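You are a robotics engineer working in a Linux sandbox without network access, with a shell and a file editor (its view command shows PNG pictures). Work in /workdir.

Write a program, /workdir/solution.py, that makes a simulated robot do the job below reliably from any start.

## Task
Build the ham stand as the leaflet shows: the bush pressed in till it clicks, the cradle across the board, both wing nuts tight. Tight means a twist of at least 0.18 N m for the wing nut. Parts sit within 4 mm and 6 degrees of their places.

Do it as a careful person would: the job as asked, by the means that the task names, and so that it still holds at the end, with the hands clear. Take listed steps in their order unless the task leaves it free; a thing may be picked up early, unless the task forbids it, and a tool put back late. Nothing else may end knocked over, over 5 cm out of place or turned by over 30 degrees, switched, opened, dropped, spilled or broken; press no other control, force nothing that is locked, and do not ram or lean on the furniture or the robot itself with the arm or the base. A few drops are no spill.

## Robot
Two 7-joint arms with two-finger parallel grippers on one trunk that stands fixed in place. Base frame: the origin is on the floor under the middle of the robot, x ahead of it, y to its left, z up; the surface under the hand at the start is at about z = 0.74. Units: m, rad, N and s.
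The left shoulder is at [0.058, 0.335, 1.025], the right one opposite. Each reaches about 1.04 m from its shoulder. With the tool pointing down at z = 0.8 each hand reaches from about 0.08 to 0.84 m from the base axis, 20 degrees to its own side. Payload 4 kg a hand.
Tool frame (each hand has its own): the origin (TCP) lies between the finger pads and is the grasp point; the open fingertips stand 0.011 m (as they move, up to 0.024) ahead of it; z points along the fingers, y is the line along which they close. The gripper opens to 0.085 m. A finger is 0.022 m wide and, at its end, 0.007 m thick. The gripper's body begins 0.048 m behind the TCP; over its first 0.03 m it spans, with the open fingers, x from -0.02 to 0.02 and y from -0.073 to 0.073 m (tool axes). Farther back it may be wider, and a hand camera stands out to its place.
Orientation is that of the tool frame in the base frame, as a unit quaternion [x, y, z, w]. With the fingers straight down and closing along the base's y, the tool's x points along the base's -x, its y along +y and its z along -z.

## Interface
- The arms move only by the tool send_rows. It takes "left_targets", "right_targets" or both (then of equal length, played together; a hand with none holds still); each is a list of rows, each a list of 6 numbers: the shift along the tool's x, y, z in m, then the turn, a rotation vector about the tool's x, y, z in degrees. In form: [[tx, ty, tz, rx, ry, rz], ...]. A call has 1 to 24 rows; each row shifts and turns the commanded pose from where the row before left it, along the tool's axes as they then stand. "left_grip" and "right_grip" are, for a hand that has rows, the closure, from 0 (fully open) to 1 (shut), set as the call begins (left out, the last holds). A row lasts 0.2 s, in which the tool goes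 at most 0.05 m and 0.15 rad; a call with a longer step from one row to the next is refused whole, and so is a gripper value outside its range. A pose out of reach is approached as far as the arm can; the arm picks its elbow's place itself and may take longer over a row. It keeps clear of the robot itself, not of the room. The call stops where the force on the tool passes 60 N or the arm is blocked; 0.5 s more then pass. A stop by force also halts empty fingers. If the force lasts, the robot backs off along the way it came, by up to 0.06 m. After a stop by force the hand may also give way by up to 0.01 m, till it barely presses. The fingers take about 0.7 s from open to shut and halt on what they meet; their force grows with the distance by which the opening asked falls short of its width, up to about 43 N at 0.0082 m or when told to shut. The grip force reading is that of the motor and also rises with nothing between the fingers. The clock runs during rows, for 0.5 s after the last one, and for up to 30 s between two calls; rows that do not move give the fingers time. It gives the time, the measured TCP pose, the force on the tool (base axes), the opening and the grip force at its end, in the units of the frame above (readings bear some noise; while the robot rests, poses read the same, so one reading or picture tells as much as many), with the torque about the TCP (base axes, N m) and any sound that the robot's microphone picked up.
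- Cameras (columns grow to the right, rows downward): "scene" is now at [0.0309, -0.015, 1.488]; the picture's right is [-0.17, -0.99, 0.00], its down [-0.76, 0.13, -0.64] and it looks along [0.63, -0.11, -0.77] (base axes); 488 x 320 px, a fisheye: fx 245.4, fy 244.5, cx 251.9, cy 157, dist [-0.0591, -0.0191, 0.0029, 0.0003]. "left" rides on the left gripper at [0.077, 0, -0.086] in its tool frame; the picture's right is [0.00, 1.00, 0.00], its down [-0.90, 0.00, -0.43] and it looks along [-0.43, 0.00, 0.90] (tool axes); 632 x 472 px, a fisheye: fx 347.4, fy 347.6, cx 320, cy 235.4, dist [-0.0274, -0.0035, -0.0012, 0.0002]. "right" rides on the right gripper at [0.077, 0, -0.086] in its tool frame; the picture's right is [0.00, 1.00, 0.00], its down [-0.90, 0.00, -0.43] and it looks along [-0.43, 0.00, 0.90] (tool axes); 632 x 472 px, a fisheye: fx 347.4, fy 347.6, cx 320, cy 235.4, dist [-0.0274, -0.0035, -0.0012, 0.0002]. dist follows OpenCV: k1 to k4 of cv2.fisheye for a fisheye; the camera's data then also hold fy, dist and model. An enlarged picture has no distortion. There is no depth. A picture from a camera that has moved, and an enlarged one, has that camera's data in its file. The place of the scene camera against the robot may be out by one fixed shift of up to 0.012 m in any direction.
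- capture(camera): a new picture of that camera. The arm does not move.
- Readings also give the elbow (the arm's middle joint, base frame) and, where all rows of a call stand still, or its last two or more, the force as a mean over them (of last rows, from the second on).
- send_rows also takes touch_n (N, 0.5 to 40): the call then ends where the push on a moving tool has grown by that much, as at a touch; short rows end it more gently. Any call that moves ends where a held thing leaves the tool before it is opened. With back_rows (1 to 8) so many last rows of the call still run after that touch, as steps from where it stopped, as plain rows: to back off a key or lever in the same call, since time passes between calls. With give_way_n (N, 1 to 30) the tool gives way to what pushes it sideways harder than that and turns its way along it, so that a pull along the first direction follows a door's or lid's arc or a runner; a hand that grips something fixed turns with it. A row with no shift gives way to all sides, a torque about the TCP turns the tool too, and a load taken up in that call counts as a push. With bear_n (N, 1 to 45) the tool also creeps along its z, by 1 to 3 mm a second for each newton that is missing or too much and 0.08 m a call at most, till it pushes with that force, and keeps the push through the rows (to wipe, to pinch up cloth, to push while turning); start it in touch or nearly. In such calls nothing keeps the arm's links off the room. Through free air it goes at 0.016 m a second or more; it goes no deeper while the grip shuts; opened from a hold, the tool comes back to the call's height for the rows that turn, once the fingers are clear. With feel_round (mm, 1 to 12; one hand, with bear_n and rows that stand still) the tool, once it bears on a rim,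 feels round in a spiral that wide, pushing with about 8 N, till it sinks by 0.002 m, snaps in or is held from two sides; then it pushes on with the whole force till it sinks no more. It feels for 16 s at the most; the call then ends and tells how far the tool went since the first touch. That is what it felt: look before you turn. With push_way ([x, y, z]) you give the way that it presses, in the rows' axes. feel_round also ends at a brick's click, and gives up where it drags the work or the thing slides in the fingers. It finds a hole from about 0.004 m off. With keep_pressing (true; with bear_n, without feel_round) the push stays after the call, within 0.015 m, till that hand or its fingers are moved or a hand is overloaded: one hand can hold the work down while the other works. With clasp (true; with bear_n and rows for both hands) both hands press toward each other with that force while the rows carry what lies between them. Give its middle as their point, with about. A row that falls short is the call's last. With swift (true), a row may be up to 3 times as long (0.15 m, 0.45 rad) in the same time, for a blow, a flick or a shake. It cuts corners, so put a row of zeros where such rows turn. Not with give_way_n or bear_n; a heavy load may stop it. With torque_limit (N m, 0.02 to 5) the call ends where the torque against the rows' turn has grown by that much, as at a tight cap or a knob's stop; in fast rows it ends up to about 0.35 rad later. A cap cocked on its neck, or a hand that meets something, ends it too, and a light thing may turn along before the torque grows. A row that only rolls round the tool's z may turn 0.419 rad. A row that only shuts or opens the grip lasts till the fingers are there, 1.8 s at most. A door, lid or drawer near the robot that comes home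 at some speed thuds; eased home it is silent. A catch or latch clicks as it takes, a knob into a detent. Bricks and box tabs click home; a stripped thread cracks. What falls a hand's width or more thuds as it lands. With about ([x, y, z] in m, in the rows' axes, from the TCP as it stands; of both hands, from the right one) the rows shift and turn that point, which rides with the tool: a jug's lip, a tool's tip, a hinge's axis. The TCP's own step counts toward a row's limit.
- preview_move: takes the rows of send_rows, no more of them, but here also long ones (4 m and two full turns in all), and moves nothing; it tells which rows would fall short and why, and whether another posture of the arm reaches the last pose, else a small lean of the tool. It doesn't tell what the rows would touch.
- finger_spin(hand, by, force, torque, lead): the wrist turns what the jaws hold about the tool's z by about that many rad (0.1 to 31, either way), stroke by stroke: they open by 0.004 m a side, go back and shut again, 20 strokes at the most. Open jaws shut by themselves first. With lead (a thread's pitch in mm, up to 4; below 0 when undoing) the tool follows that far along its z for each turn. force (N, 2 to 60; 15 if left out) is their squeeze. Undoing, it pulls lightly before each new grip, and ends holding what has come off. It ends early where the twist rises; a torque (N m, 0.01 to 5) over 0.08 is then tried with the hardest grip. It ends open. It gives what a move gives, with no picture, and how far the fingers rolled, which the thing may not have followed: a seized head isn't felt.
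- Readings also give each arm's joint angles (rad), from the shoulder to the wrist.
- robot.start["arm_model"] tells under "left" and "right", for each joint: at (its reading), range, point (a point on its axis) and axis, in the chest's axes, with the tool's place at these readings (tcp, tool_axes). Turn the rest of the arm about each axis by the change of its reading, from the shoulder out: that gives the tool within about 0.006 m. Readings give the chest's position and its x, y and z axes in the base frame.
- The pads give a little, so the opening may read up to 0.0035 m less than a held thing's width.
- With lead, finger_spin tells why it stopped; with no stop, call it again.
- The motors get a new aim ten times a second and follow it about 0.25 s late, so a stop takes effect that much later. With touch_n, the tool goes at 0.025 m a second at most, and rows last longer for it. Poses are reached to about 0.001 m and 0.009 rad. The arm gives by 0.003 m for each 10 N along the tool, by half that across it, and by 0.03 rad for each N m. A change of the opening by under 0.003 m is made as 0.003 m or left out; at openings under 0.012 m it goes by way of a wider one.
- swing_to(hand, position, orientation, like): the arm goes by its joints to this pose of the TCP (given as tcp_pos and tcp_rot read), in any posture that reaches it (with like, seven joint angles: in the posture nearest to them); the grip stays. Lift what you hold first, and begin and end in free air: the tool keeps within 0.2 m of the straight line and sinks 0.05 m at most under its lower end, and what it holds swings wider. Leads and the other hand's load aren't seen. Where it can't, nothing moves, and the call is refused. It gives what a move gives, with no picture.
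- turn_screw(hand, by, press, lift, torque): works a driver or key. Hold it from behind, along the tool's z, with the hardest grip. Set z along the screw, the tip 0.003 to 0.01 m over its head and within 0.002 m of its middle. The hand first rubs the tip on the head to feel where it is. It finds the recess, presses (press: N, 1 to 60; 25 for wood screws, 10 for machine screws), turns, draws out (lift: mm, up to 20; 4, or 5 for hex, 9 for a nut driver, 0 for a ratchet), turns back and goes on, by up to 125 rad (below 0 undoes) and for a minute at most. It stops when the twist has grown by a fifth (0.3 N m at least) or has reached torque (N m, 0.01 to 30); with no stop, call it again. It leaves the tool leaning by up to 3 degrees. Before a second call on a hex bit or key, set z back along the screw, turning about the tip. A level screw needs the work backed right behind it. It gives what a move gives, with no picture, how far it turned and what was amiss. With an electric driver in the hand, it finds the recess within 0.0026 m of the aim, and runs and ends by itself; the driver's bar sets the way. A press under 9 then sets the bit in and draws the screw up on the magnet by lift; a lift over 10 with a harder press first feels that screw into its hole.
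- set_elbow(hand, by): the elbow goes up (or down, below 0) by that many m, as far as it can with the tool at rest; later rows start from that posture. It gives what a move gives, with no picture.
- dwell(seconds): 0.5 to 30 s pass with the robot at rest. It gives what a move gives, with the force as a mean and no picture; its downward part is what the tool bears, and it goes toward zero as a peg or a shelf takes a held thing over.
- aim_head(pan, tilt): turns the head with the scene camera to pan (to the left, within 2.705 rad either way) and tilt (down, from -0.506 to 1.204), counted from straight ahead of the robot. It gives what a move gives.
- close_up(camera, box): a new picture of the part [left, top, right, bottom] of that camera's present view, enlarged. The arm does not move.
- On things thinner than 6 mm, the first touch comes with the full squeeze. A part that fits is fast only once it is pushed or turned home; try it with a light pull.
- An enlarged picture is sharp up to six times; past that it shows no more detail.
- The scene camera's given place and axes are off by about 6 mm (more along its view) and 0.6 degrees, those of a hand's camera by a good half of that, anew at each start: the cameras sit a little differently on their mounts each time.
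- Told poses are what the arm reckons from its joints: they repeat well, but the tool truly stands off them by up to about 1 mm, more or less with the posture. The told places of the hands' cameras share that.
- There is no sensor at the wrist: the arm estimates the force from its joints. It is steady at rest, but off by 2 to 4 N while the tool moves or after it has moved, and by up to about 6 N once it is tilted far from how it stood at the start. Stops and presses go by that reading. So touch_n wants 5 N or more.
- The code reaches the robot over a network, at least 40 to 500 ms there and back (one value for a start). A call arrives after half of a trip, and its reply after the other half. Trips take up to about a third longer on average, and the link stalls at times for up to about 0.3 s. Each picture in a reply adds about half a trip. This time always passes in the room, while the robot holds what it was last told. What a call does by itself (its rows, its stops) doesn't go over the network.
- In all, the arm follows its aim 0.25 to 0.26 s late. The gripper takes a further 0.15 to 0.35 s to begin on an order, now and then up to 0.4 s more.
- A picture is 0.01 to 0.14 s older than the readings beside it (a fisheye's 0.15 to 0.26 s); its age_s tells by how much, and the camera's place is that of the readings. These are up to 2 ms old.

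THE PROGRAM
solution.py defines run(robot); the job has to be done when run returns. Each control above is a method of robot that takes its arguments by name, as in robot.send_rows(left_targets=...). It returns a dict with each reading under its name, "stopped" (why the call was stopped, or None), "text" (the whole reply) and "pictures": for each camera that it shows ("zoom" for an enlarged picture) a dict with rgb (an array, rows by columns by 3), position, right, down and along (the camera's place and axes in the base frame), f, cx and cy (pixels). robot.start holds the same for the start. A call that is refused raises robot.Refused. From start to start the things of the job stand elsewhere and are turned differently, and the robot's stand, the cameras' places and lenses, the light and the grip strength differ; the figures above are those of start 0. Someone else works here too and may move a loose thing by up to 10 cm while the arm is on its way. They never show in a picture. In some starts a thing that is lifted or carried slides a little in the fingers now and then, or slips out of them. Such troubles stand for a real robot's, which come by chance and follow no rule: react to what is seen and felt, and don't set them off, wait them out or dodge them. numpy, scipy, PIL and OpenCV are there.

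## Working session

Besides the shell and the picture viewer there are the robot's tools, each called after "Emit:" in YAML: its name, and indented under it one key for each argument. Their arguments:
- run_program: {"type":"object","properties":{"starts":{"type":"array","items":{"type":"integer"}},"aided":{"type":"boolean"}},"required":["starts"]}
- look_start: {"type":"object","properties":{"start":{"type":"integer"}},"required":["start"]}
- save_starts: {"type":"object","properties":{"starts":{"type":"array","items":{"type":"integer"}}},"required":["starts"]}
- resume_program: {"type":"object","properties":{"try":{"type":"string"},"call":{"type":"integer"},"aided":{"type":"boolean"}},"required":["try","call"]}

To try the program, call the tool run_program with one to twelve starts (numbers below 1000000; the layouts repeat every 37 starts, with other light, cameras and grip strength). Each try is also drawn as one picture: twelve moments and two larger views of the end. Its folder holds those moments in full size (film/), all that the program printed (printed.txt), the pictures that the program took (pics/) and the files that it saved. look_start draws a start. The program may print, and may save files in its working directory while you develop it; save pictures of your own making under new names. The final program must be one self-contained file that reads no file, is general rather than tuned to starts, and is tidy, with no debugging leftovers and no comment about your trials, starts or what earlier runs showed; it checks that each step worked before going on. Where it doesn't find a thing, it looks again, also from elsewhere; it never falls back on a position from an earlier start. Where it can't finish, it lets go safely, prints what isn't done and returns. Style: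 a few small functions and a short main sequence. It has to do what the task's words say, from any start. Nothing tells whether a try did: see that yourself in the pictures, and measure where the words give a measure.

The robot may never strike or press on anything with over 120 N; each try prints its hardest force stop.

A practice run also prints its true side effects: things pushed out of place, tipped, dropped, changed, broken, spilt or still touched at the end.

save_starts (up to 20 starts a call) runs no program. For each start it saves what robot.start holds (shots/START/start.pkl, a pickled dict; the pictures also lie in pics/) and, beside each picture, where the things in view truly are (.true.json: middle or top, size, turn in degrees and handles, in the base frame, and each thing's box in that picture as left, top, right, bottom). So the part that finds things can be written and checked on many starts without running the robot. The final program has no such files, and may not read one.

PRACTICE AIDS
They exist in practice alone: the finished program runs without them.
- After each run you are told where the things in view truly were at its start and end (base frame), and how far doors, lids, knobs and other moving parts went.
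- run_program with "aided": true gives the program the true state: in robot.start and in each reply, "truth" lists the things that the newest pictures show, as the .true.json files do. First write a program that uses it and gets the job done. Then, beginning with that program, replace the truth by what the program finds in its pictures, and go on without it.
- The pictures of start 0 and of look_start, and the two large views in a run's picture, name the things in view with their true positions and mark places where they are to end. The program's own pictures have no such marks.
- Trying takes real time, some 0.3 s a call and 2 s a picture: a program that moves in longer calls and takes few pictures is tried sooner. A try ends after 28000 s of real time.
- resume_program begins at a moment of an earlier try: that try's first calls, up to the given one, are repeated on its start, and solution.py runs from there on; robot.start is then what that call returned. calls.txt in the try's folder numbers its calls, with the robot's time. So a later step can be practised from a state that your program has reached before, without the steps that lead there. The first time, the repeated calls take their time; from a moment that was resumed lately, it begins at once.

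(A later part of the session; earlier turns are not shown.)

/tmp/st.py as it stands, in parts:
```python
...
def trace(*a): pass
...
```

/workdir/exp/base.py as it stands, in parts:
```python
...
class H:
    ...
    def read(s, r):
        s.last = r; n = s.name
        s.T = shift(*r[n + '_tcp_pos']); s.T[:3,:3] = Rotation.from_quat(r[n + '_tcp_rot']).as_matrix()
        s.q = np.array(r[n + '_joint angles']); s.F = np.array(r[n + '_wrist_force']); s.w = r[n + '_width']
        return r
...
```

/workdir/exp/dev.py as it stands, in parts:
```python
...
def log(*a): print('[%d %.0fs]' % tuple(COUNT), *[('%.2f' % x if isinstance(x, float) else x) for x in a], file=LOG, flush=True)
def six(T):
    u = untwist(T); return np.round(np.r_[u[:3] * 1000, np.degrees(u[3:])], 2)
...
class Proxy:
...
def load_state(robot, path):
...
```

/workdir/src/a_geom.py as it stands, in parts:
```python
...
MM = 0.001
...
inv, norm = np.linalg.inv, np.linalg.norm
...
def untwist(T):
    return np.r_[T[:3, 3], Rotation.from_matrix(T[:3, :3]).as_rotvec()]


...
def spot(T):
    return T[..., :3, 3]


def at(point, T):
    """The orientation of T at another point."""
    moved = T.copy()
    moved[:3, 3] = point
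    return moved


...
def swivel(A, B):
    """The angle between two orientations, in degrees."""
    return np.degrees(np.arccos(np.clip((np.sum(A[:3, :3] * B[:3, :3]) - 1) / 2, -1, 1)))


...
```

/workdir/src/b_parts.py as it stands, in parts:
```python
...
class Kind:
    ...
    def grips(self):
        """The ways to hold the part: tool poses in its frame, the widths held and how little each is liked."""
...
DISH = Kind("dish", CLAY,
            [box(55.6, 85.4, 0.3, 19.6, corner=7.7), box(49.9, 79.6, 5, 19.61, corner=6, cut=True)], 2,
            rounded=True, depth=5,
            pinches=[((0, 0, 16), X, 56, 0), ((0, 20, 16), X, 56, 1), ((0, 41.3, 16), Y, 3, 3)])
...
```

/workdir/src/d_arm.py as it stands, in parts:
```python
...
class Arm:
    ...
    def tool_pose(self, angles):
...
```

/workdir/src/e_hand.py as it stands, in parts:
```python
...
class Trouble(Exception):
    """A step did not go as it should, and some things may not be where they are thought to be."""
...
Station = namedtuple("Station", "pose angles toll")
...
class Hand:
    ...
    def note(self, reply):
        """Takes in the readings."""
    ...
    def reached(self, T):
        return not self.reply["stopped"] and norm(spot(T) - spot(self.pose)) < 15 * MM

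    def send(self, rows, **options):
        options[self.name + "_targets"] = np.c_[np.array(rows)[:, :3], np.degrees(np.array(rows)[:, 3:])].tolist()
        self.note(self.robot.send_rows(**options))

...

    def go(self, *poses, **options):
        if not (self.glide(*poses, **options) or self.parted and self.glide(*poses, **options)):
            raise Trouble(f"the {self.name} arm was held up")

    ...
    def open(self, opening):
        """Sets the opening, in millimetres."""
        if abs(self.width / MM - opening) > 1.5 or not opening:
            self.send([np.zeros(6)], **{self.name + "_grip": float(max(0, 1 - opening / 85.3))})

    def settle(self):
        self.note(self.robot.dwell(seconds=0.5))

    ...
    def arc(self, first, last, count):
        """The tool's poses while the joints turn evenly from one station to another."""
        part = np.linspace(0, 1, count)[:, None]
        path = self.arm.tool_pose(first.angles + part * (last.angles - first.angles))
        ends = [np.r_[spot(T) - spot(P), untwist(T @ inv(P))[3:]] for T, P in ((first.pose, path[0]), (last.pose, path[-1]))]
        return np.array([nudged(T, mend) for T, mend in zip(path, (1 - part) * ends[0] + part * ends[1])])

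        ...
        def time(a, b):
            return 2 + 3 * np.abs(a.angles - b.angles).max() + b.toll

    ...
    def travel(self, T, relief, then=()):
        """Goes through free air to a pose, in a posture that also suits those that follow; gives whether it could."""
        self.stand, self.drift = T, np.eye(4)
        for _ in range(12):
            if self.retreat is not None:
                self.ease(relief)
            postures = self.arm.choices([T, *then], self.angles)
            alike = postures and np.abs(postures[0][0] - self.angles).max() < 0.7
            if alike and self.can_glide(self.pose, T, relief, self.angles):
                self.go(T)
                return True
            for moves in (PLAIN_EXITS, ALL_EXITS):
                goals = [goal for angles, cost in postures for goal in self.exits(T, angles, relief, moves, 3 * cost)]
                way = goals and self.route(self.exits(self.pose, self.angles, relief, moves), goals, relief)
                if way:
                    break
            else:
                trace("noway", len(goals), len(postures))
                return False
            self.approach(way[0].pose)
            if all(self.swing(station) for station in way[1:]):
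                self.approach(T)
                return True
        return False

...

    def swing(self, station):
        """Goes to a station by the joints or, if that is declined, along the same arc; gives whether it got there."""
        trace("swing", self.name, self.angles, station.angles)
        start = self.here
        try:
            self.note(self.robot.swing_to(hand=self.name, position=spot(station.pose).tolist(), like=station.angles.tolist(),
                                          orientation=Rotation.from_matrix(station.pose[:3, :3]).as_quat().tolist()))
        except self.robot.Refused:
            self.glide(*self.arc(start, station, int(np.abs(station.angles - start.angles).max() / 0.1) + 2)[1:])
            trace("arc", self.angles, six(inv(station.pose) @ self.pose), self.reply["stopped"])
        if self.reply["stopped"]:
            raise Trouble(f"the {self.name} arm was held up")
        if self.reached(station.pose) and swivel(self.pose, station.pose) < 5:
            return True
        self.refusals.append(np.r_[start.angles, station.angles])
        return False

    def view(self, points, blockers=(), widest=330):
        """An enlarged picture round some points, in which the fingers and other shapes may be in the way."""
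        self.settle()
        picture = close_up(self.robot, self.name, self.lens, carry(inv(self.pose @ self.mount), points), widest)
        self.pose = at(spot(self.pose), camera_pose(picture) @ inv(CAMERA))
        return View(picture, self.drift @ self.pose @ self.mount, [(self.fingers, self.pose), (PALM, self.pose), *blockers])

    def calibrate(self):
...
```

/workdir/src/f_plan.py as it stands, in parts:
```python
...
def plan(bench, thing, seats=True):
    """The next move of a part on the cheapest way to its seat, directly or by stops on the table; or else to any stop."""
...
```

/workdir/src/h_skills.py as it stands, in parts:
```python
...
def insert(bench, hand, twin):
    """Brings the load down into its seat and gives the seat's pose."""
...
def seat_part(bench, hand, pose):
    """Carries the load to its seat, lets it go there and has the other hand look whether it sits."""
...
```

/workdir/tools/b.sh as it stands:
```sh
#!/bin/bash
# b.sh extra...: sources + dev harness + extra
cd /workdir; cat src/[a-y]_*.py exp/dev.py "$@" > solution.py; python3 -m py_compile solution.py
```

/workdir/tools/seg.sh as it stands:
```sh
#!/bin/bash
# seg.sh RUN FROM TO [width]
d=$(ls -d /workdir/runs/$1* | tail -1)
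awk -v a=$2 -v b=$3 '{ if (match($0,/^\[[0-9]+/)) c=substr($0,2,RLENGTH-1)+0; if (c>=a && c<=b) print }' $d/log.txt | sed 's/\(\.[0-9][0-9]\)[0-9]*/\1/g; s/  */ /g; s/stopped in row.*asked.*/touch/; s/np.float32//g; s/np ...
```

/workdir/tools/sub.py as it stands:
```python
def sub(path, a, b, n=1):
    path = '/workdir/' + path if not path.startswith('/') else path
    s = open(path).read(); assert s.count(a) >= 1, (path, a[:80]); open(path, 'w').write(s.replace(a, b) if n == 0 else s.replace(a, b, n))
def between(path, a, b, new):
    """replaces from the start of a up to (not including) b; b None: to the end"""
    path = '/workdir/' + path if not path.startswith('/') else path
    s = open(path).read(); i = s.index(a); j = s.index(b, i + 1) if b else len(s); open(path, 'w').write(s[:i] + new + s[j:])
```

```bash
cd /workdir; tools/seg.sh 047_start58 274 312 200; grep -h "ground \|ease" runs/047_start*/log.txt | awk '{print}' | cut -c1-120 | head -60
```

```text
[275 548s] v110 seated cradle match 0.93 moved [0.64 -0.54 -0.22] [-0.13 -0.08 0.03] at [673.5 45.1 759.4]
[276 552s] STATE upright ['689', '553'] cpu 148
[276 552s] plan upright left 56 177 True 5.68 0.02 90.00
[285 570s] v111 measure upright match 0.83 moved [-0.62 -0.43 1.13] [-0.01 0.02 -0.] at [497.1 556.4 752.6]
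[285 570s] v112 measure upright match 0.52 moved [0.3 -0.53 1.33] [0.01 -0. -0.25] at [730. 555.5 752.8]
[285 570s] v113 measure upright match 0.57 moved [-3.69 -0.45 1.19] [0.01 -0.01 -0.29] at [726. 555.5 752.7]
[285 570s] v114 measure upright match 0.81 moved [-0.66 -0.34 1.14] [0. 0.02 0.1] at [497. 556.3 752.6]
[287 584s] TROUBLE something is in the way to the upright
[296 599s] v115 measure upright match 0.46 moved [2.22 -13.93 0.1] [-0.01 -0.01 -0.34] at [499.3 543.2 752.7]
[296 599s] v116 measure upright match 0.56 moved [-4.48 5.22 -0.81] [0.02 -0.01 -0.7] at [724.6 559.9 751.8]
[296 599s] v117 measure upright match 0.61 moved [-1.84 5.38 -0.84] [0.02 -0.01 -0.81] at [727.2 559.8 751.8]
[296 599s] v118 measure upright match 0.51 moved [4.25 -14.43 0.6] [0. 0. -0.15] at [501.3 542.3 753.2]
[299 617s] worth upright 0.90 [541.75 544.91 753.06]
[301 633s] v119 measure upright match 0.90 moved [-0.39 0.75 -0.64] [0.08 -0.57 0.97] at [541.3 543.7 751.3]
[301 633s] v120 measure upright match 0.41 moved [-2.04 0.34 -0.75] [0. 0.01 0.1] at [771.6 539.7 751.1]
[301 633s] v121 measure upright match 0.47 moved [-3.08 0.26 -0.5] [-0. 0. 0.39] at [770.6 540.2 751.4]
[301 633s] v122 measure upright match 0.90 moved [0.39 0.47 -0.18] [0. -0.01 0.78] at [542.1 543.8 751.7]
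[301 633s] cand upright 0.89 0.97 [658.1 542.48 751.68]
[304 639s] v123 measure upright match 0.83 moved [-0.28 0.18 2.54] [0.01 -0.02 -0.04] at [541.8 544.1 754.2]
[304 639s] v124 measure upright match 0.44 moved [-3.7 0.21 0.] [0.01 0. -0.85] at [770.4 539.7 751.7]
[304 639s] v125 measure upright match 0.39 moved [-2.55 0.33 -0.38] [0.01 0.01 -0.7] at [771.5 540.1 751.3]
[304 639s] v126 measure upright match 0.80 moved [-0.83 0.5 -0.28] [0.01 0.03 -0.] at [541.3 544.3 751.5]
[304 639s] ground 0.83 2.79 2.74 False 0.84
[304 639s] STATE upright ['711', '580'] cpu 198
[304 639s] plan upright left 56 177 True 11.01 0.03 90.00
[312 657s] v127 measure upright match 0.84 moved [-1.02 -0.68 -1.84] [-0.01 0.04 0.02] at [540.8 543.4 752.4]
[312 657s] v128 measure upright match 0.55 moved [-8.6 -0.64 -0.83] [0.01 -0. -0.15] at [765.2 540.3 753.4]
[312 657s] v129 measure upright match 0.50 moved [-4.23 -0.67 -0.81] [0.01 -0. -0.18] at [769.6 540.2 753.4]
[312 657s] v130 measure upright match 0.79 moved [-1.05 -0.62 -1.8] [0. 0.02 0.06] at [540.8 543.3 752.5]
[38 52s] ground 0.77875054 0.21 0.18 False 0.77
[43 64s] ground 0.8213155 0.03 0.02 False 0.87
[48 81s] ground 0.8359855 1.34 -0.20 False 0.17
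[59 100s] ground 0.90216255 1.11 0.25 False 0.86
[64 105s] ground 0.93027526 1.50 0.64 False 0.91
[74 120s] ground 0.9067892 0.57 0.56 False 0.90
[79 130s] ground 0.79381067 4.23 3.24 False 0.78
[84 137s] ground 0.874177 9.41 9.39 False 0.87
[89 143s] ground 0.76008725 0.35 0.34 False 0.58
[94 150s] ground 0.943052 9.57 9.55 False 0.91
[99 157s] ground 0.969138 1.34 0.21 False 0.95
[104 170s] ground 0.86886847 3.28 1.78 False 0.80
[109 188s] ground 0.8416264 1.04 -0.46 False 0.82
[195 358s] ease left [ 0.43  1.04  0.01  0.87 -0.    1.18 -0.26] [0.67 0.05 0.82] 6
[38 65s] ground 0.8897577 0.23 0.22 False 0.87
[43 78s] ground 0.752129 0.21 0.20 False 0.81
[50 104s] ground 0.91029114 3.96 3.10 False 0.87
[55 111s] ground 0.8438558 1.45 0.59 False 0.78
[65 129s] ground 0.91542935 0.27 0.25 False 0.90
[70 140s] ground 0.8523112 4.12 3.13 False 0.81
[75 148s] ground 0.9478859 8.76 8.75 False 0.88
[80 156s] ground 0.91310644 0.85 0.83 False 0.87
[85 163s] ground 0.914169 8.09 8.08 False 0.85
[90 173s] ground 0.96109587 3.25 2.12 False 0.93
[95 184s] ground 0.89519626 2.15 0.74 False 0.87
[100 196s] ground 0.899907 1.95 0.45 False 0.87
[38 57s] ground 0.74367195 0.03 0.01 False 0.78
[43 70s] ground 0.8028679 0.62 0.61 False 0.77
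[48 89s] ground 0.7912404 0.78 -0.34 False 0.07
[53 98s] ground 0.7036106 0.52 -0.34 False 0.15
[58 106s] ground 0.7872784 4.13 2.93 False 0.09
[63 120s] ground 0.8911474 2.43 1.57 False 0.85
[68 127s] ground 0.914201 1.83 0.97 False 0.88
[78 143s] ground 0.8782645 1.60 1.59 False 0.86
[83 153s] ground 0.71731085 2.47 1.48 False 0.66
[88 162s] ground 0.96057874 9.36 9.35 False 0.89
[93 168s] ground 0.8176739 -0.29 -0.30 False 0.72
[98 175s] ground 0.95627683 8.38 8.37 False 0.94
[103 184s] ground 0.9344725 1.75 0.62 False 0.92
[117 223s] ground 0.79612607 4.34 2.84 False 0.80
[122 245s] ground 0.87029135 3.14 1.64 False 0.84
[137 286s] ease right [-0.15  1.51 -1.69  1.09  1.52  0.76  3.05] [0.8  0.05 0.93] 6
[139 294s] ease right [ 0.08  1.58 -1.36  0.85  1.64  0.21  3.03] [0.85 0.16 0.87] 6
[209 441s] ease left [ 0.43  1.04  0.    0.85  0.    1.21 -0.26] [0.67 0.05 0.83] 6
[304 639s] ground 0.8308693 2.79 2.74 False 0.84
```

```bash
cd /workdir && awk '{ if (match($0,/^\[[0-9]+/)) c=substr($0,2,RLENGTH-1)+0; if ((c>=122 && c<=146) || (c>=201 && c<=216)) print }' runs/047_start58/log.txt | cut -c1-260; echo; awk '{ if (match($0,/^\[[0-9]+/)) c=substr($0,2,RLENGTH-1)+0; if ((c>=186 && c<=200)) print }' runs/047_start21/log.txt | cut -c1-260
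```

```text
[122 245s] v086 measure wing nut match 0.87 moved [-0.55  0.07 -0.66] [ 0.    0.   -0.09] at [ 490.8 -196.5  752.5]
[122 245s] v087 measure wing nut match 0.71 moved [-0.73 -0.35 -0.45] [0.01 0.   3.49] at [ 490.9 -196.4  752.7]
[122 245s] v088 measure wing nut match 0.83 moved [-0.5   0.09 -0.49] [-12.45   8.07  -0.29] at [ 490.8 -196.6  752.6]
[122 245s] v089 measure wing nut match 0.33 moved [-10.55  -7.73  -3.71] [-0.   0.  -3.5] at [ 464.2 -193.9  749.5]
[122 245s] v090 measure wing nut match 0.34 moved [-7.53  3.33 -3.78] [-0.   -0.   -3.19] at [ 467.2 -182.9  749.4]
[122 245s] v091 measure wing nut match 0.35 moved [-4.07  3.39 -3.59] [-0.    0.   -3.36] at [ 470.7 -182.8  749.6]
[122 245s] ground 0.87029135 3.14 1.64 False 0.84
[122 245s] worth holder 0.49178448 [ 662.24 -165.88  743.95]
[122 245s] STATE dish ['689', '587'] cpu 122
[122 245s] plan dish right 56 137 True 5.19 30.00 30.00
[123 259s] swing right [-0.18  0.53 -0.42  1.45  0.04  1.06  0.86] [-0.4   0.48 -0.97  2.02  1.17  0.64  1.81]
[131 271s] v092 measure dish match 0.86 moved [1.91 0.3  2.55] [ 0.    0.01 -0.  ] at [ 591.2 -222.7  745.4]
[134 278s] gripped 55.90 56 [ 0.21 -0.05 -1.1   0.08 -0.28 -0.08] [-2.4  0.9  0.4]
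[136 281s] swing right [-0.23  0.6  -0.72  2.    1.4   0.54  1.63] [ 0.6   1.19  0.47  0.62  2.18 -1.26  1.37]
[136 281s] REFUSED swing_to it found no way there; nothing moved
[137 286s] arc [-0.15  1.51 -1.69  1.09  1.52  0.76  3.05] [  47.73 -120.73 -104.08   21.44  -25.19   33.69] None
[137 286s] ease right [-0.15  1.51 -1.69  1.09  1.52  0.76  3.05] [0.8  0.05 0.93] 6
[137 286s] swing right [-0.15  1.51 -1.69  1.09  1.52  0.76  3.05] [ 0.28  0.97 -0.    1.12  1.93 -0.59  1.45]
[137 286s] REFUSED swing_to it found no way there; nothing moved
[138 290s] arc [-0.15  1.5  -1.68  1.09  1.5   0.75  3.06] [ 0.02  0.59 -0.08 -0.14 -0.   -0.62] None
[138 290s] swing right [-0.15  1.5  -1.68  1.09  1.5   0.75  3.06] [ 0.61  1.24  0.46  0.53  2.19 -1.25  1.31]
[138 290s] REFUSED swing_to it found no way there; nothing moved
[139 294s] arc [ 0.08  1.58 -1.36  0.85  1.64  0.21  3.03] [  -5.36 -179.41  -23.49   32.54  -35.43   21.37] None
[139 294s] ease right [ 0.08  1.58 -1.36  0.85  1.64  0.21  3.03] [0.85 0.16 0.87] 6
[139 294s] swing right [ 0.08  1.58 -1.36  0.85  1.64  0.21  3.03] [ 0.42  1.19 -0.    0.88  1.37 -0.43  2.06]
[140 298s] swing right [ 0.42  1.19  0.01  0.88  1.36 -0.43  2.07] [ 0.61  1.24  0.46  0.53  2.19 -1.25  1.31]
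[144 305s] v093 load dish match 0.79 moved [0.06 0.49 0.18] [-0.19  0.05 -0.01] at [675.3 180.  786.2] (np.float32(0.7876708), np.float32(70.943726)) (np.float32(0.7905702), np.float32(71.47435))
[144 305s] vantage left 6.68 [0.   0.2  0.14] [ 0.   -0.37  0.93]
[144 305s] swing left [-0.13  0.14  0.18  1.58 -0.03  1.42  1.36] [-0.57  1.4  -0.44  0.77 -0.63  1.56  2.14]
[201 414s] v102 seated bush match 0.96 moved [0.1  0.22 1.57] [-0.25 -0.11 -0.28] at [675.7  45.  754.6]
[201 414s] STATE bush ['689', '519'] cpu 138
[201 414s] swing right [ 0.61  0.98 -0.03  0.99  0.21  0.97  2.41] [-0.27  0.15 -0.    1.57 -0.    1.42  2.36]
[203 421s] swing left [-0.3   1.15 -0.07  1.35 -1.08  1.38  2.5 ] [ 0.43  0.96  0.    0.69  0.    1.44 -0.26]
[207 437s] press 15 [673.7  45.8 801.2] [-7.3  3.3 15.5] None
[208 440s]    SOUND ['heard: snap']
[208 440s] press 25 [674.   46.1 800.7] [-10.9   5.   24.8] None
[209 441s] STATE cradle ['689', '536'] cpu 138
[209 441s] plan cradle right 22 232 True 0.89 14.99 15.00
[209 441s] ease left [ 0.43  1.04  0.    0.85  0.    1.21 -0.26] [0.67 0.05 0.83] 6
[209 441s] swing left [ 0.43  1.04  0.    0.85  0.    1.21 -0.26] [ 0.44  1.04  0.    0.85  0.    1.21 -0.26]
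[210 443s] swing left [ 0.43  1.04  0.    0.85  0.    1.21 -0.26] [-0.27  0.15  0.    1.57  0.    1.42  0.27]
[212 448s] swing right [-0.26  0.15  0.02  1.57 -0.    1.42  2.38] [ 0.17  0.76 -0.    1.34  0.06  0.78 -0.22]

[186 330s] v083 seated bush match 0.97 moved [-0.    0.93  1.85] [-0.2  -0.18 -0.45] at [675.1  46.2 755.4]
[186 330s] STATE bush ['699', '522'] cpu 110
[186 330s] swing right [ 0.6   0.97 -0.04  1.01  0.21  0.95  2.4 ] [-0.27  0.15 -0.    1.57 -0.    1.42  2.36]
[188 336s] swing left [-0.31  1.15 -0.07  1.36 -1.09  1.37  2.5 ] [ 0.43  0.96  0.    0.69  0.    1.44 -0.26]
[192 352s] press 15 [673.8  47.1 801.4] [-3.8  1.  15.1] None
[193 355s] press 25 [673.2  46.8 800.6] [-8.1  3.9 24.8] None
[194 357s]    SOUND ['heard: snap']
[194 357s] press 35 [673.5  46.9 800.1] [-10.9   5.8  34.5] None
[195 358s] STATE cradle ['699', '539'] cpu 111
[195 358s] plan cradle right 22 232 True 0.89 15.01 15.00
[195 358s] ease left [ 0.43  1.04  0.01  0.87 -0.    1.18 -0.26] [0.67 0.05 0.82] 6
[195 358s] swing left [ 0.43  1.04  0.01  0.87 -0.    1.18 -0.26] [ 0.43  1.04  0.    0.87  0.    1.18 -0.26]
[196 361s] swing left [ 0.43  1.04  0.01  0.87 -0.    1.18 -0.26] [-0.27  0.15  0.    1.57  0.    1.42  0.27]
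[198 366s] swing right [-0.26  0.15  0.02  1.57 -0.01  1.42  2.38] [ 0.17  0.76 -0.    1.34  0.06  0.79 -0.21]
```

```bash
cd /workdir && grep -h "REFUSED" runs/04[0-7]*/log.txt runs/039*/log.txt | sed 's/^\[[^]]*\] //' | sed 's/[0-9]\+\(\.[0-9]*\)\?/N/g' | sort | uniq -c | sort -rn | head; grep -c "swing " runs/04[0-7]*/log.txt; grep -h -B2 " arc " runs/04[0-7]*/log.txt | grep -v REFUSED | grep -v '^--' | cut -c1-170 | head -120
```

```text
     56 REFUSED swing_to it found no way there; nothing moved
runs/040_start16/log.txt:74
runs/040_start17/log.txt:66
runs/040_start18/log.txt:87
runs/041_start19/log.txt:69
runs/041_start44/log.txt:73
runs/041_start49/log.txt:74
runs/043_start20/log.txt:76
runs/043_start21/log.txt:108
runs/046_start21/log.txt:3
runs/047_start21/log.txt:71
runs/047_start57/log.txt:63
runs/047_start58/log.txt:78
[287 599s] swing right [ 0.74  0.73 -0.01  1.65  0.01  0.76  0.81] [ 0.3   0.15 -0.    1.94 -1.5  -0.45  0.  ]
[289 608s] arc [ 0.63  0.15  0.38  1.95 -1.52 -0.38 -0.  ] [-0.97 -1.09  0.18  0.04 -0.05 -0.32] None
[340 728s] swing left [-0.3   0.76 -0.    1.58  0.    0.81  0.3 ] [-0.26  0.09  0.    2.01  1.5  -0.45  0.  ]
[342 737s] arc [-1.35  0.41 -1.42  1.97  1.01  0.03  0.68] [-1.63 -0.82  0.3  -0.3   0.14 -0.31] None
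[342 737s] swing left [-1.35  0.41 -1.42  1.97  1.01  0.03  0.68] [-0.23  0.59  0.    1.9   1.75 -1.71 -0.64]
[343 742s] arc [-0.84  1.73 -2.06  1.87  0.65  0.76  0.78] [-0.3   0.1   0.71 -0.11 -0.23  0.11] None
[340 638s] swing right [ 0.3   0.15 -0.    1.94  1.49  0.45  0.02] [ 0.26  1.   -0.    1.73  1.44 -1.23 -0.43]
[342 646s] arc [ 0.07  1.03 -0.29  1.72  1.56 -1.02 -0.41] [ 0.48  1.23  1.25 -0.13  0.25 -0.1 ] None
[534 1000s] swing left [-0.63  0.98 -0.06  1.91  1.61 -0.98 -0.3 ] [ 0.06  0.85  0.51  0.53  2.21 -1.87  1.62]
[536 1010s] arc [-0.11  0.83 -0.16  0.55  2.72 -1.76  1.5 ] [ 0.78 -1.16 -0.72 -0.26 -0.04  0.06] None
[573 1081s] swing left [ 0.38  0.99  1.05  0.92  2.33 -1.57 -2.62] [-0.26  0.09  0.    2.01  1.5   0.45 -2.  ]
[575 1088s] arc [ 0.98  0.46  1.69  2.04  1.92 -0.18 -2.59] [-0.31  1.17 -1.79 -0.16  0.2  -0.26] None
[575 1088s] swing left [ 0.98  0.46  1.69  2.04  1.92 -0.18 -2.59] [ 0.22  0.7   0.    0.77 -0.    1.67 -0.22]
[577 1097s] arc [ 0.24  0.71  0.06  0.77 -0.04  1.68 -0.2 ] [-0.38 -1.07  3.78  0.46 -0.47 -0.09] None
[114 259s] swing right [-0.3   0.61 -0.59  2.05  1.55  0.39  1.58] [ 0.3   0.15 -0.    1.94  1.5  -0.45  2.  ]
[115 264s] arc [-0.65  0.39 -1.26  1.92  1.8  -0.02  1.89] [-0.03  0.23 -0.79  0.19 -0.05  0.12] None
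[153 348s] swing right [ 0.72  0.98  1.04  1.57  2.52 -1.13  1.55] [-0.26  0.09 -0.    2.01  1.5   0.45  0.  ]
[155 357s] arc [ 0.96  0.52  1.73  2.04  1.81 -0.26 -0.51] [ 2.04  0.76  0.26 -0.04 -0.05 -0.06] None
[155 357s] swing right [ 0.96  0.52  1.73  2.04  1.81 -0.26 -0.51] [ 0.45  1.01 -0.    0.86 -0.02  1.01  0.08]
[157 368s] arc [ 0.4   1.02 -0.13  0.85  0.12  1.02  0.02] [-1.44  0.26 -0.24 -0.18 -0.38  0.19] None
[298 681s] swing left [ 0.45  0.74 -0.78  1.9   1.64  1.09  0.94] [-0.44  0.96 -0.52  0.85 -0.36  1.5  -1.42]
[300 693s] arc [-0.44  0.98 -0.52  0.83 -0.36  1.5  -1.42] [-0.96  0.47 -1.48 -0.2  -0.02 -0.12] None
[721 1682s] swing left [ 1.11  1.06  0.07  1.68 -1.1  -0.81  0.41] [ 0.6   0.71  0.    0.58 -2.07 -1.78 -1.36]
[723 1692s] arc [ 0.61  0.72  0.06  0.57 -2.12 -1.76 -1.35] [ 0.1  -1.54  0.9   0.14  0.14  0.21] None
[139 266s] swing right [-0.56  0.72 -0.74  1.81  0.79  0.62  2.65] [ 0.3   0.15 -0.    1.94  1.5  -0.45  2.  ]
[140 271s] arc [ 0.08  0.16 -0.26  1.94  1.49 -0.39  2.03] [ 0.39  2.41  0.51  0.29 -0.06 -0.22] None
[373 704s] swing right [ 0.29  0.15 -0.01  1.94  1.5   0.45  0.  ] [ 0.26  1.08 -0.    1.7   1.42 -1.24 -0.36]
[375 711s] arc [ 0.06  1.13 -0.32  1.69  1.57 -0.99 -0.34] [ 1.    1.04  0.27 -0.11  0.14  0.01] None
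[593 1083s] swing right [-0.22  0.78 -0.56  1.72  0.55  0.8  -0.49] [-0.07  0.87 -0.57  1.36  1.53 -0.84 -0.84]
[595 1092s] arc [-0.25  1.63 -2.01  1.33  1.17  0.47  0.52] [-1.09 -0.52 -0.04  0.21 -0.13  0.15] None
[157 317s] swing right [-0.24  0.59 -0.04  1.88  0.03  0.67  1.83] [ 0.3   0.15 -0.    1.94  1.5  -0.45  2.  ]
[159 325s] arc [-0.35  0.23 -0.78  1.92  1.58 -0.27  2.01] [ 0.58 -1.05  0.98  0.06  0.19  0.12] None
[315 630s] swing left [ 0.63  0.73 -0.72  1.91  1.55  1.15  0.86] [-0.45  0.78 -0.59  1.12 -0.39  1.35 -1.47]
[317 642s] arc [-0.36  0.77 -0.4   1.11 -0.52  1.4  -1.39] [ 1.16  0.24  0.2   0.16 -0.13 -0.13] None
[355 712s] swing right [ 0.28  0.15 -0.02  1.94  1.49  0.46  0.01] [ 0.27  1.08 -0.    1.7   1.41 -1.23 -0.37]
[357 719s] arc [ 0.08  1.12 -0.3   1.69  1.55 -1.   -0.35] [-0.41 -0.33  0.09  0.28  0.06 -0.09] None
[334 577s] swing right [ 0.03  0.91  0.01  1.31 -0.01  1.19  0.02] [-0.26  0.09 -0.    2.01  1.5  -0.45  0.  ]
[336 585s] arc [-1.21  0.23 -1.12  1.98  1.58 -0.2   0.02] [-1.03 -0.25 -0.2   0.06 -0.51  0.01] None
[400 696s] swing right [ 0.61  1.02  1.04  1.54  2.   -0.95 -2.36] [ 0.3   0.15 -0.    1.94  1.5   0.45 -2.  ]
[401 700s] arc [ 1.42  0.51  1.62  1.97  1.88 -0.24 -2.6 ] [ 0.05  0.73  0.48  0.03 -0.32  0.03] None
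[401 700s] swing right [ 1.42  0.51  1.62  1.97  1.88 -0.24 -2.6 ] [ 0.73  0.85 -0.    0.53  0.17  1.56 -0.72]
[403 708s] arc [ 0.74  0.85  0.07  0.54  0.12  1.55 -0.7 ] [ 0.46  0.35  1.85 -0.01  0.11  0.19] None
[481 842s] swing left [-0.24  1.09 -0.97  1.24 -2.25 -1.24  0.81] [-0.26  0.09  0.    2.01 -1.5   0.45  0.  ]
[482 847s] arc [-0.94  0.14 -0.77  2.   -1.44  0.33 -0.02] [-0.93 -0.82 -1.5  -0.06  0.28  0.14] None
[753 1429s] swing left [ 0.61  0.98  0.01  1.03 -0.09  1.24 -0.58] [ 1.93  0.66  0.71  1.66  0.72  1.02 -1.94]
[754 1433s] arc [ 1.79  0.59  0.47  1.68  0.88  1.11 -2.05] [ 0.47 -0.12 -0.18 -0.35  0.01  0.1 ] None
[795 1568s] swing left [ 0.65  0.82  0.    1.18 -0.    1.15 -0.59] [-0.38  0.82 -0.57  0.99 -1.14  1.72  1.72]
[797 1575s] arc [-0.54  0.99 -1.1   0.98 -0.73  1.51  1.58] [-0.12  0.48 -1.95  0.24  0.1   0.15] None
[120 230s] swing right [-0.2   0.62 -0.7   2.1   1.61  0.53  1.38] [ 0.3   0.15 -0.    1.94  1.5  -0.45  2.  ]
[121 234s] arc [-0.65  0.4  -1.26  1.92  1.76 -0.03  1.94] [-0.91  0.61  0.33 -0.06 -0.17  0.11] None
[314 593s] swing left [-0.41  1.06 -0.45  1.04  0.43  1.39 -0.01] [-0.26  0.09  0.    2.01  1.5  -0.45  0.  ]
[316 600s] arc [-0.24  0.09  0.02  2.01  1.49 -0.46  0.01] [ 0.43  0.3  -0.47  0.14  0.11  0.09] None
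[630 1194s] swing right [ 0.1   0.83 -0.65  1.93  1.67  0.68  1.19] [ 0.3   0.15 -0.    1.94  1.5  -0.45  0.  ]
[631 1199s] arc [-0.69  0.46 -1.35  1.92  1.39  0.04  0.35] [-2.71  1.08 -0.77 -0.14  0.44  0.13] None
[631 1199s] swing right [-0.69  0.46 -1.35  1.92  1.39  0.04  0.35] [ 0.    1.   -0.53  1.7   1.87 -0.6  -0.69]
[632 1204s] arc [-0.33  1.54 -1.42  1.68  1.07  0.43  0.56] [ 0.29 -1.05  0.39 -0.01 -0.15  0.18] None
[846 1574s] swing right [0.57 1.   0.05 0.94 0.34 1.94 0.5 ] [ 0.53  0.86 -0.    1.52 -0.81  0.64 -1.47]
[848 1583s] arc [ 0.63  0.86  0.17  1.53 -0.97  0.72 -1.36] [ 0.7   0.26  0.65  0.08 -0.13 -0.02] None
[876 1649s] swing left [ 0.12  0.88 -0.61  1.53  0.59  0.92  2.24] [-0.26  0.09  0.    2.01  1.5  -1.    2.  ]
[878 1656s] arc [-0.58  0.11 -0.36  2.    1.51 -0.95  2.01] [ 0.01 -1.09  0.93  0.12  0.04  0.12] None
[1028 1972s] swing right [ 0.83  0.79  0.63  1.68 -0.58  0.87 -2.65] [-0.26  0.09 -0.    2.01  1.5  -0.45 -2.  ]
[1030 1981s] arc [-1.36  0.38 -1.41  1.99  0.86 -0.01 -1.18] [-1.03  1.63 -1.7  -0.04  0.24  0.36] None
[1030 1981s] swing right [-1.36  0.38 -1.41  1.99  0.86 -0.01 -1.18] [ 0.86  1.08  0.5   1.35  0.65 -1.21 -0.8 ]
[1032 1989s] arc [ 0.32  1.1  -0.54  1.34  1.02 -0.73 -0.28] [-1.79 -2.02 -0.83  0.29 -0.14  0.  ] None
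[125 226s] swing right [-0.25  0.56 -0.76  2.07  1.43  0.55  1.55] [ 0.6   1.19  0.47  0.6   2.18 -1.26  1.36]
[127 234s] arc [ 0.52  1.17  0.14  0.61  2.49 -1.18  1.28] [-0.39 -0.49 -0.17  0.11 -0.04  0.12] None
[251 465s] swing left [-0.42  0.83  0.    1.42  0.    0.89  0.43] [ 0.3   0.15  0.    1.94 -1.5  -0.45  0.  ]
[253 472s] arc [ 1.14  0.19  1.    1.97 -1.54 -0.24 -0.03] [ 0.82 -0.24 -1.49 -0.06 -0.26  0.23] None
[578 1092s] swing right [ 0.09  0.81 -0.56  1.65  0.53  0.84 -0.43] [ 0.38  1.01 -0.49  0.53 -1.08  0.72 -1.68]
[580 1100s] arc [ 0.32  1.09 -0.89  0.51 -0.63  0.64 -1.79] [ 0.   -2.26 -0.19  0.29 -0.02  0.  ] None
[370 766s] swing right [0.03 0.9  0.   1.3  0.01 1.2  0.01] [-0.26  0.09 -0.    2.01  1.5  -0.45  0.  ]
[372 774s] arc [-1.35  0.41 -1.42  1.98  1.24  0.03  0.45] [-1.33  0.91  0.28  0.19 -0.11  0.29] None
[372 774s] swing right [-1.35  0.41 -1.42  1.98  1.24  0.03  0.45] [ 0.13  1.12 -0.    1.89  1.48 -1.29 -0.14]
[374 782s] arc [-0.42  1.39 -0.84  1.87  1.97 -0.51 -0.28] [-2.07 -0.48 -0.66  0.1  -0.22 -0.13] None
[136 281s] swing right [-0.23  0.6  -0.72  2.    1.4   0.54  1.63] [ 0.6   1.19  0.47  0.62  2.18 -1.26  1.37]
[137 286s] arc [-0.15  1.51 -1.69  1.09  1.52  0.76  3.05] [  47.73 -120.73 -104.08   21.44  -25.19   33.69] None
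[137 286s] swing right [-0.15  1.51 -1.69  1.09  1.52  0.76  3.05] [ 0.28  0.97 -0.    1.12  1.93 -0.59  1.45]
[138 290s] arc [-0.15  1.5  -1.68  1.09  1.5   0.75  3.06] [ 0.02  0.59 -0.08 -0.14 -0.   -0.62] None
[138 290s] swing right [-0.15  1.5  -1.68  1.09  1.5   0.75  3.06] [ 0.61  1.24  0.46  0.53  2.19 -1.25  1.31]
[139 294s] arc [ 0.08  1.58 -1.36  0.85  1.64  0.21  3.03] [  -5.36 -179.41  -23.49   32.54  -35.43   21.37] None
[318 676s] swing left [-0.37  0.86  0.    1.24 -0.    1.04  0.39] [ 0.3   0.15  0.    1.94 -1.5  -0.45  0.  ]
[320 684s] arc [ 1.17  0.21  1.03  1.97 -1.57 -0.23 -0.01] [-0.73 -0.09 -0.08  0.15  0.04  0.06] None
[373 803s] swing left [ 0.29  0.15 -0.01  1.94  1.49  0.45  0.01] [ 0.38  0.84  0.    0.71 -0.1   1.83 -0.39]
[375 811s] arc [ 0.31  0.85 -0.2   0.7   0.04  1.83 -0.46] [ 1.34 -0.03  1.01  0.27  0.23 -0.05] None
[432 920s] swing right [ 0.13  0.83 -0.61  1.93 -1.48 -0.66 -1.96] [ 0.01  1.   -0.52  1.7   1.86 -0.59 -0.67]
[435 937s] arc [ 0.1   0.98 -0.37  1.7   1.75 -0.7  -0.62] [-0.15 -0.7   0.4  -0.1   0.05 -0.15] None
[851 1818s] swing right [ 0.7   0.81  0.05  1.18 -0.04  1.15 -2.2 ] [ 0.6   0.83 -0.    1.31  0.98 -0.85 -0.78]
[853 1828s] arc [ 0.65  0.83  0.09  1.31  0.96 -0.89 -0.82] [-0.24  0.88  0.68  0.13  0.08 -0.  ] None
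```

```bash
cd /workdir && sed -n 130,140p runs/047_start58/calls.txt && cat > exp/prev.py <<'E'
def run(robot):
    global print
    robot = Proxy(robot)
    try:
        bench = load_state(robot, '/workdir/runs/047_start58/state_122.pkl'); bench.stocked = True
        hand = bench.hands[1]
        log(hand.angles, spot(hand.pose))
        def show(q, n):
            q = np.array(q); st = Station(hand.arm.tool_pose(q[None])[0], q, 0)
            path = hand.arc(hand.here, st, n)
            rows = np.array([untwist(inv(a) @ b) for a, b in zip(path, path[1:])])
            t = time.time()
            r = robot.preview_move(right_targets=np.c_[rows[:, :3], np.degrees(rows[:, 3:])].tolist())
            log(q, n, time.time() - t, list(r.keys()), '\n' + r['text'])
        show([0.6, 1.19, 0.47, 0.62, 2.18, -1.26, 1.37], 25)
        show([0.6, 1.19, 0.47, 0.62, 2.18, -1.26, 1.37], 12)
        show([0.3, 0.15, 0, 1.94, 1.5, -0.45, 2], 25)
        show([0.3, 0.15, 0, 1.94, 0, 1.3, 0], 25)
    except Exception:
        log(traceback.format_exc())
E
tools/b.sh exp/prev.py
```

```text
130 270.9 s dwell
131 271.1 s close_up
132 273.1 s send_rows
133 275.8 s send_rows
134 278.0 s send_rows
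135 279.4 s send_rows
136 281.0 s send_rows
137 286.1 s send_rows
138 290.5 s send_rows
139 293.7 s send_rows
140 298.1 s swing_to
```

Emit:
resume_program:
  try: "047_start58"
  call: 136
  aided: true

```text
start 58: the program ran to its end; ended at 283 s after 5 calls; force stops 0; side effects: ham dish is still touched; picture: runs/048_start58/film.png
truly, at the start (base frame, m): ham stand board middle [0.675, 0.17, 0.753], turned -90.0 degrees; upright middle [0.613, 0.556, 0.752], turned -91.0 degrees; spacer sleeve middle [0.547, 0.408, 0.759], turned -91.0 degrees; upright middle [0.613, 0.47, 0.752], turned -91.0 degrees; spacer sleeve middle [0.677, 0.407, 0.759], turned -91.0 degrees; brace panel middle [0.59, -0.115, 0.758], turned 108.0 degrees; hoof saddle middle [0.71, -0.099, 0.757], turned -90.0 degrees; clamp bar middle [0.71, -0.167, 0.756], turned -90.0 degrees; hip cradle middle [0.71, -0.233, 0.783], turned -90.0 degrees; drip dish middle [0.59, -0.223, 0.754], turned 0.0 degrees; wing nut middle [0.51, -0.122, 0.751], turned -65.0 degrees; wing nut middle [0.483, -0.193, 0.751], turned -121.0 degrees; swivel bush middle [0.499, -0.263, 0.755], turned 44.0 degrees; green spares tray middle [0.625, -0.165, 0.751], turned -90.0 degrees
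truly, at the end (base frame, m): ham stand board middle [0.675, 0.17, 0.753], turned -90.0 degrees; upright middle [0.613, 0.556, 0.752], turned -91.0 degrees; spacer sleeve middle [0.547, 0.408, 0.759], turned -91.0 degrees; upright middle [0.613, 0.47, 0.752], turned -91.0 degrees; brace panel middle [0.59, -0.115, 0.758], turned 114.0 degrees; hoof saddle middle [0.71, -0.099, 0.757], turned -90.0 degrees; clamp bar middle [0.71, -0.167, 0.756], turned -90.0 degrees; hip cradle middle [0.71, -0.233, 0.783], turned -90.0 degrees; drip dish middle [0.59, -0.223, 0.86], turned 0.0 degrees; wing nut middle [0.511, -0.124, 0.751], turned -65.0 degrees; wing nut middle [0.482, -0.195, 0.751], turned -121.0 degrees; swivel bush middle [0.499, -0.263, 0.755], turned 44.0 degrees; green spares tray middle [0.625, -0.165, 0.751], turned -90.0 degrees; green parts tray middle [0.618, 0.492, 0.746], turned -91.0 degrees
```

```bash
cd /workdir; cat runs/048_start58/log.txt | cut -c1-900
```

```text
[123 282s] [-0.23  0.6  -0.72  2.    1.4   0.54  1.62] [ 0.58 -0.22  0.88]
[124 282s] [ 0.6   1.19  0.47  0.62  2.18 -1.26  1.37] 25 0.53 ['stopped', 'text', 'right hand would fall short', 'truth', 'pictures'] 
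right hand would fall short: row 16, 17, 18, 19, 20, 21, 22, 23, 24 (row 16: joint 7 at its end (1 is at the shoulder); short by 0.012 m and 0.052 rad; another posture of the arm reaches the last pose)
[125 282s] [ 0.6   1.19  0.47  0.62  2.18 -1.26  1.37] 12 0.52 ['stopped', 'text', 'every row is in reach', 'truth', 'pictures'] 
every row is in reach
[126 282s] [ 0.3   0.15  0.    1.94  1.5  -0.45  2.  ] 25 0.31 ['stopped', 'text', 'every row is in reach', 'truth', 'pictures'] 
every row is in reach
[127 282s] [0.3  0.15 0.   1.94 0.   1.3  0.  ] 25 0.31 ['stopped', 'text', 'every row is in reach', 'truth', 'pictures'] 
every row is in reach
```

```bash
cd /workdir && python3 - <<'E'
import sys; sys.path.insert(0,'tools')
from sub import sub
s=open('src/e_hand.py').read()
a=s.index('    def send(self, rows'); b=s.index('    def go(self')
s=s[:a]+'''    def targets(self, rows):
        return {self.name + "_targets": np.c_[np.array(rows)[:, :3], np.degrees(np.array(rows)[:, 3:])].tolist()}

    def send(self, rows, **options):
        self.note(self.robot.send_rows(**self.targets(rows), **options))

    def glide(self, *poses, pace=30 * MM, wary=False, **options):
        """Goes straight from pose to pose, by so much a row, if wary only where in reach; gives whether it got there."""
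        path = [self.pose]
        for A, B in zip((self.pose, *poses), poses):
            count = int(max(norm(spot(B) - spot(A)) / pace, swivel(A, B) / 7)) + 1
            path += [between(A, B, (step + 1) / count) for step in range(count)]
        for first in range(0, len(path) - 1, 24):
            leg = path[first:first + 25]
            rows = [untwist(inv(a) @ b) for a, b in zip(leg, leg[1:])]
            if wary and "fall short" in self.robot.preview_move(**self.targets(rows))["text"]:
                trace("declined", first, len(path))
                return False
            self.send(rows, **options)
            if not self.reached(leg[-1]):
                self.retreat = leg[0] if "out of reach" in self.reply["text"] else None
                return False
        return True

'''+s[b:]
a=s.index('    def swing(self, station'); b=s.index('    def view(self')
s=s[:a]+'''    def swing(self, station):
        """Goes to a station by the joints; gives whether the robot took that on."""
        trace("swing", self.name, self.angles, station.angles)
        try:
            self.note(self.robot.swing_to(hand=self.name, position=spot(station.pose).tolist(), like=station.angles.tolist(),
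                                          orientation=Rotation.from_matrix(station.pose[:3, :3]).as_quat().tolist()))
        except self.robot.Refused:
            return False
        if self.reply["stopped"]:
            raise Trouble(f"the {self.name} arm was held up")
        return True

    def cross(self, station):
        """Swings to a station or, if that is declined, glides along the same arc; gives whether it got there."""
        start, steps = self.here, int(np.abs(station.angles - self.angles).max() / 0.1) + 2
        if not self.swing(station):
            self.glide(*self.arc(start, station, steps)[1:], wary=True)
            trace("arc", self.angles, six(inv(station.pose) @ self.pose), self.reply["stopped"])
        if self.reached(station.pose) and swivel(self.pose, station.pose) < 5:
            return True
        self.refusals.append(np.r_[start.angles, station.angles])
        return False

'''+s[b:]
s=s.replace('if all(self.swing(station) for station in way[1:]):','if all(self.cross(station) for station in way[1:]):')
open('src/e_hand.py','w').write(s)
E
sed -n '/def travel/,/def reach(/p' src/e_hand.py
cat > exp/ease2.py <<'E'
def run(robot):
    global print
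    robot = Proxy(robot)
    try:
        bench = load_state(robot, '/workdir/runs/047_start58/state_122.pkl'); bench.stocked = True
        hand = bench.hands[1]; dish = bench.parts[0]
        dish.pose = at([0.5912, -0.2227, 0.7454], dish.pose)
        move = plan(bench, dish)
        hand.load, hand.in_hand, hand.origin = dish, inv(DISH.grips[0][move.grip]), dish.pose
        hand.settle()
        log(move.grip, hand.angles, spot(dish.pose), six(dish.pose))
        seat_part(bench, hand, move.goal)
        log('DONE', hand.angles, hand.width)
    except Exception:
        log(traceback.format_exc())
E
tools/b.sh exp/ease2.py
```

```text
    def travel(self, T, relief, then=()):
        """Goes through free air to a pose, in a posture that also suits those that follow; gives whether it could."""
        self.stand, self.drift = T, np.eye(4)
        for _ in range(12):
            if self.retreat is not None:
                self.ease(relief)
            postures = self.arm.choices([T, *then], self.angles)
            alike = postures and np.abs(postures[0][0] - self.angles).max() < 0.7
            if alike and self.can_glide(self.pose, T, relief, self.angles):
                self.go(T)
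                return True
            for moves in (PLAIN_EXITS, ALL_EXITS):
                goals = [goal for angles, cost in postures for goal in self.exits(T, angles, relief, moves, 3 * cost)]
                way = goals and self.route(self.exits(self.pose, self.angles, relief, moves), goals, relief)
                if way:
                    break
            else:
                trace("noway", len(goals), len(postures))
                return False
            self.approach(way[0].pose)
            if all(self.cross(station) for station in way[1:]):
                self.approach(T)
                return True
        return False

    def ease(self, relief):
        """Frees an arm that has fallen short: swings it to an easier posture, or else takes it back the way it came."""
        retreat, poses = self.retreat, [self.withdrawn(self.pose, up) for up in (0, 0.05, 0.1)]
        easy = [Station(T, angles, 0) for T in poses for angles, _ in self.arm.choices([T], self.angles)]
        trace("ease", self.name, self.angles, spot(self.pose), len(easy))
        if not any(self.can_swing(self.here, station, relief) and self.swing(station) for station in easy):
            if self.can_glide(self.pose, retreat, relief, self.angles):
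                self.glide(retreat, touch_n=12)
        self.retreat = None

    def approach(self, T):
        if norm(spot(T) - spot(self.pose)) > 3 * MM:
            self.go(T)

    def reach(self, T, relief, then=()):
```

Emit:
resume_program:
  try: "047_start58"
  call: 136
  aided: true

```text
start 58: the program ran to its end; ended at 334 s after 32 calls; force stops 0; side effects: none; picture: runs/049_start58/film.png
truly, at the start (base frame, m): ham stand board middle [0.675, 0.17, 0.753], turned -90.0 degrees; upright middle [0.613, 0.556, 0.752], turned -91.0 degrees; spacer sleeve middle [0.547, 0.408, 0.759], turned -91.0 degrees; upright middle [0.613, 0.47, 0.752], turned -91.0 degrees; spacer sleeve middle [0.677, 0.407, 0.759], turned -91.0 degrees; brace panel middle [0.59, -0.115, 0.758], turned 108.0 degrees; hoof saddle middle [0.71, -0.099, 0.757], turned -90.0 degrees; clamp bar middle [0.71, -0.167, 0.756], turned -90.0 degrees; hip cradle middle [0.71, -0.233, 0.783], turned -90.0 degrees; drip dish middle [0.59, -0.223, 0.754], turned 0.0 degrees; wing nut middle [0.51, -0.122, 0.751], turned -65.0 degrees; wing nut middle [0.483, -0.193, 0.751], turned -121.0 degrees; swivel bush middle [0.499, -0.263, 0.755], turned 44.0 degrees; green spares tray middle [0.625, -0.165, 0.751], turned -90.0 degrees
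truly, at the end (base frame, m): ham stand board middle [0.675, 0.17, 0.753], turned -90.0 degrees; upright middle [0.613, 0.556, 0.752], turned -91.0 degrees; spacer sleeve middle [0.547, 0.408, 0.759], turned -91.0 degrees; upright middle [0.613, 0.47, 0.752], turned -91.0 degrees; spacer sleeve middle [0.677, 0.407, 0.759], turned -91.0 degrees; brace panel middle [0.59, -0.115, 0.758], turned 114.0 degrees; hoof saddle middle [0.71, -0.099, 0.757], turned -90.0 degrees; drip dish middle [0.675, 0.18, 0.771], turned 90.0 degrees; swivel bush middle [0.499, -0.263, 0.755], turned 44.0 degrees; green parts tray middle [0.618, 0.492, 0.746], turned -91.0 degrees; ham stand leaflet middle [0.993, 0.208, 0.873], turned -85.0 degrees; green spares tray middle [0.625, -0.165, 0.751], turned -90.0 degrees
```

```bash
cd /workdir; cat runs/049_start58/log.txt | cut -c1-220
```

```text
[123 282s] plan dish right 56 137 True 5.17 30.00 30.00
[124 286s] 137 [-0.23  0.6  -0.72  2.    1.4   0.54  1.62] [ 0.59 -0.22  0.85] [ 590.88 -222.86  851.07   -0.3    -0.12   89.97]
[124 286s] swing right [-0.23  0.6  -0.72  2.    1.4   0.54  1.62] [ 0.6   1.19  0.47  0.61  2.18 -1.26  1.36]
[124 286s] REFUSED swing_to it found no way there; nothing moved
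[125 286s] declined 0 30
[125 286s] arc [-0.23  0.6  -0.72  2.    1.4   0.54  1.62] [ 309.87   92.59 -202.97   45.33   -0.12   77.91] None
[125 286s] swing right [-0.23  0.6  -0.72  2.    1.4   0.54  1.62] [ 0.3   0.15 -0.    1.94  1.5  -0.45  2.  ]
[125 286s] REFUSED swing_to it found no way there; nothing moved
[127 293s] arc [-0.65  0.39 -1.25  1.92  1.84 -0.04  1.85] [-0.64 -1.16  0.22  0.1  -0.01  0.29] None
[127 293s] swing right [-0.65  0.39 -1.25  1.92  1.84 -0.04  1.85] [ 0.6   1.19  0.47  0.61  2.18 -1.26  1.36]
[131 301s] v001 load dish match 0.81 moved [ 0.03  1.08 -0.56] [-0.29  0.06  0.01] at [674.3 181.1 786.9] (np.float32(0.81130713), np.float32(75.269196)) (np.float32(0.81282747), np.float32(75.547424))
[131 301s] vantage left 6.83 [0.   0.2  0.14] [ 0.   -0.37  0.93]
[131 301s] swing left [-0.13  0.15  0.18  1.57 -0.03  1.42  1.36] [-0.57  1.4  -0.44  0.77 -0.63  1.56  2.14]
[138 313s] v002 load dish match 0.83 moved [ 0.87 -2.25 -1.11] [0.48 0.33 0.44] at [675.1 179.  785.8] (np.float32(0.83381104), np.float32(157.0396)) (np.float32(0.82454383), np.float32(154.1094))
[138 313s] v003 board board match 0.86 moved [-0.79  2.48  0.97] [-0.13  0.02 -0.18] at [674.3 172.3 768. ]
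[139 316s] poise [-0.52  0.17 -1.02 -0.07  0.23 -0.05]
[140 318s] poise [-0.86  0.01  0.26  0.01  0.31 -0.08]
[141 319s] poise [ 0.34 -0.29  0.06  0.01  0.31 -0.08]
[143 322s] peck [0. 0. 0.] [-0.87 -0.34  0.14 -0.49  0.17  0.05] [-3.7 -0.5  2.8] None
[144 324s] down [-1.19 -0.44 -0.03 -0.66 -0.    0.01] [-2.5 -1.   6.7] None
[152 334s] v004 seated dish match 0.90 moved [0.04 0.89 0.89] [ 0.21  0.17 -0.17] at [674.3 183.2 763.7]
[152 334s] DONE [ 0.62  1.19  0.48  0.69  2.16 -1.19  1.41] 0.066
```

```bash
cd /workdir && timeout 300 python3 tools/mock.py 7 2>&1 | tail -4; python3 tools/final.py && cp solution.py final_050.py
```

```text
start 7 [0.675 0.02  0.767]
  total 932 s, cpu 56
1925 lines; too long: []
```

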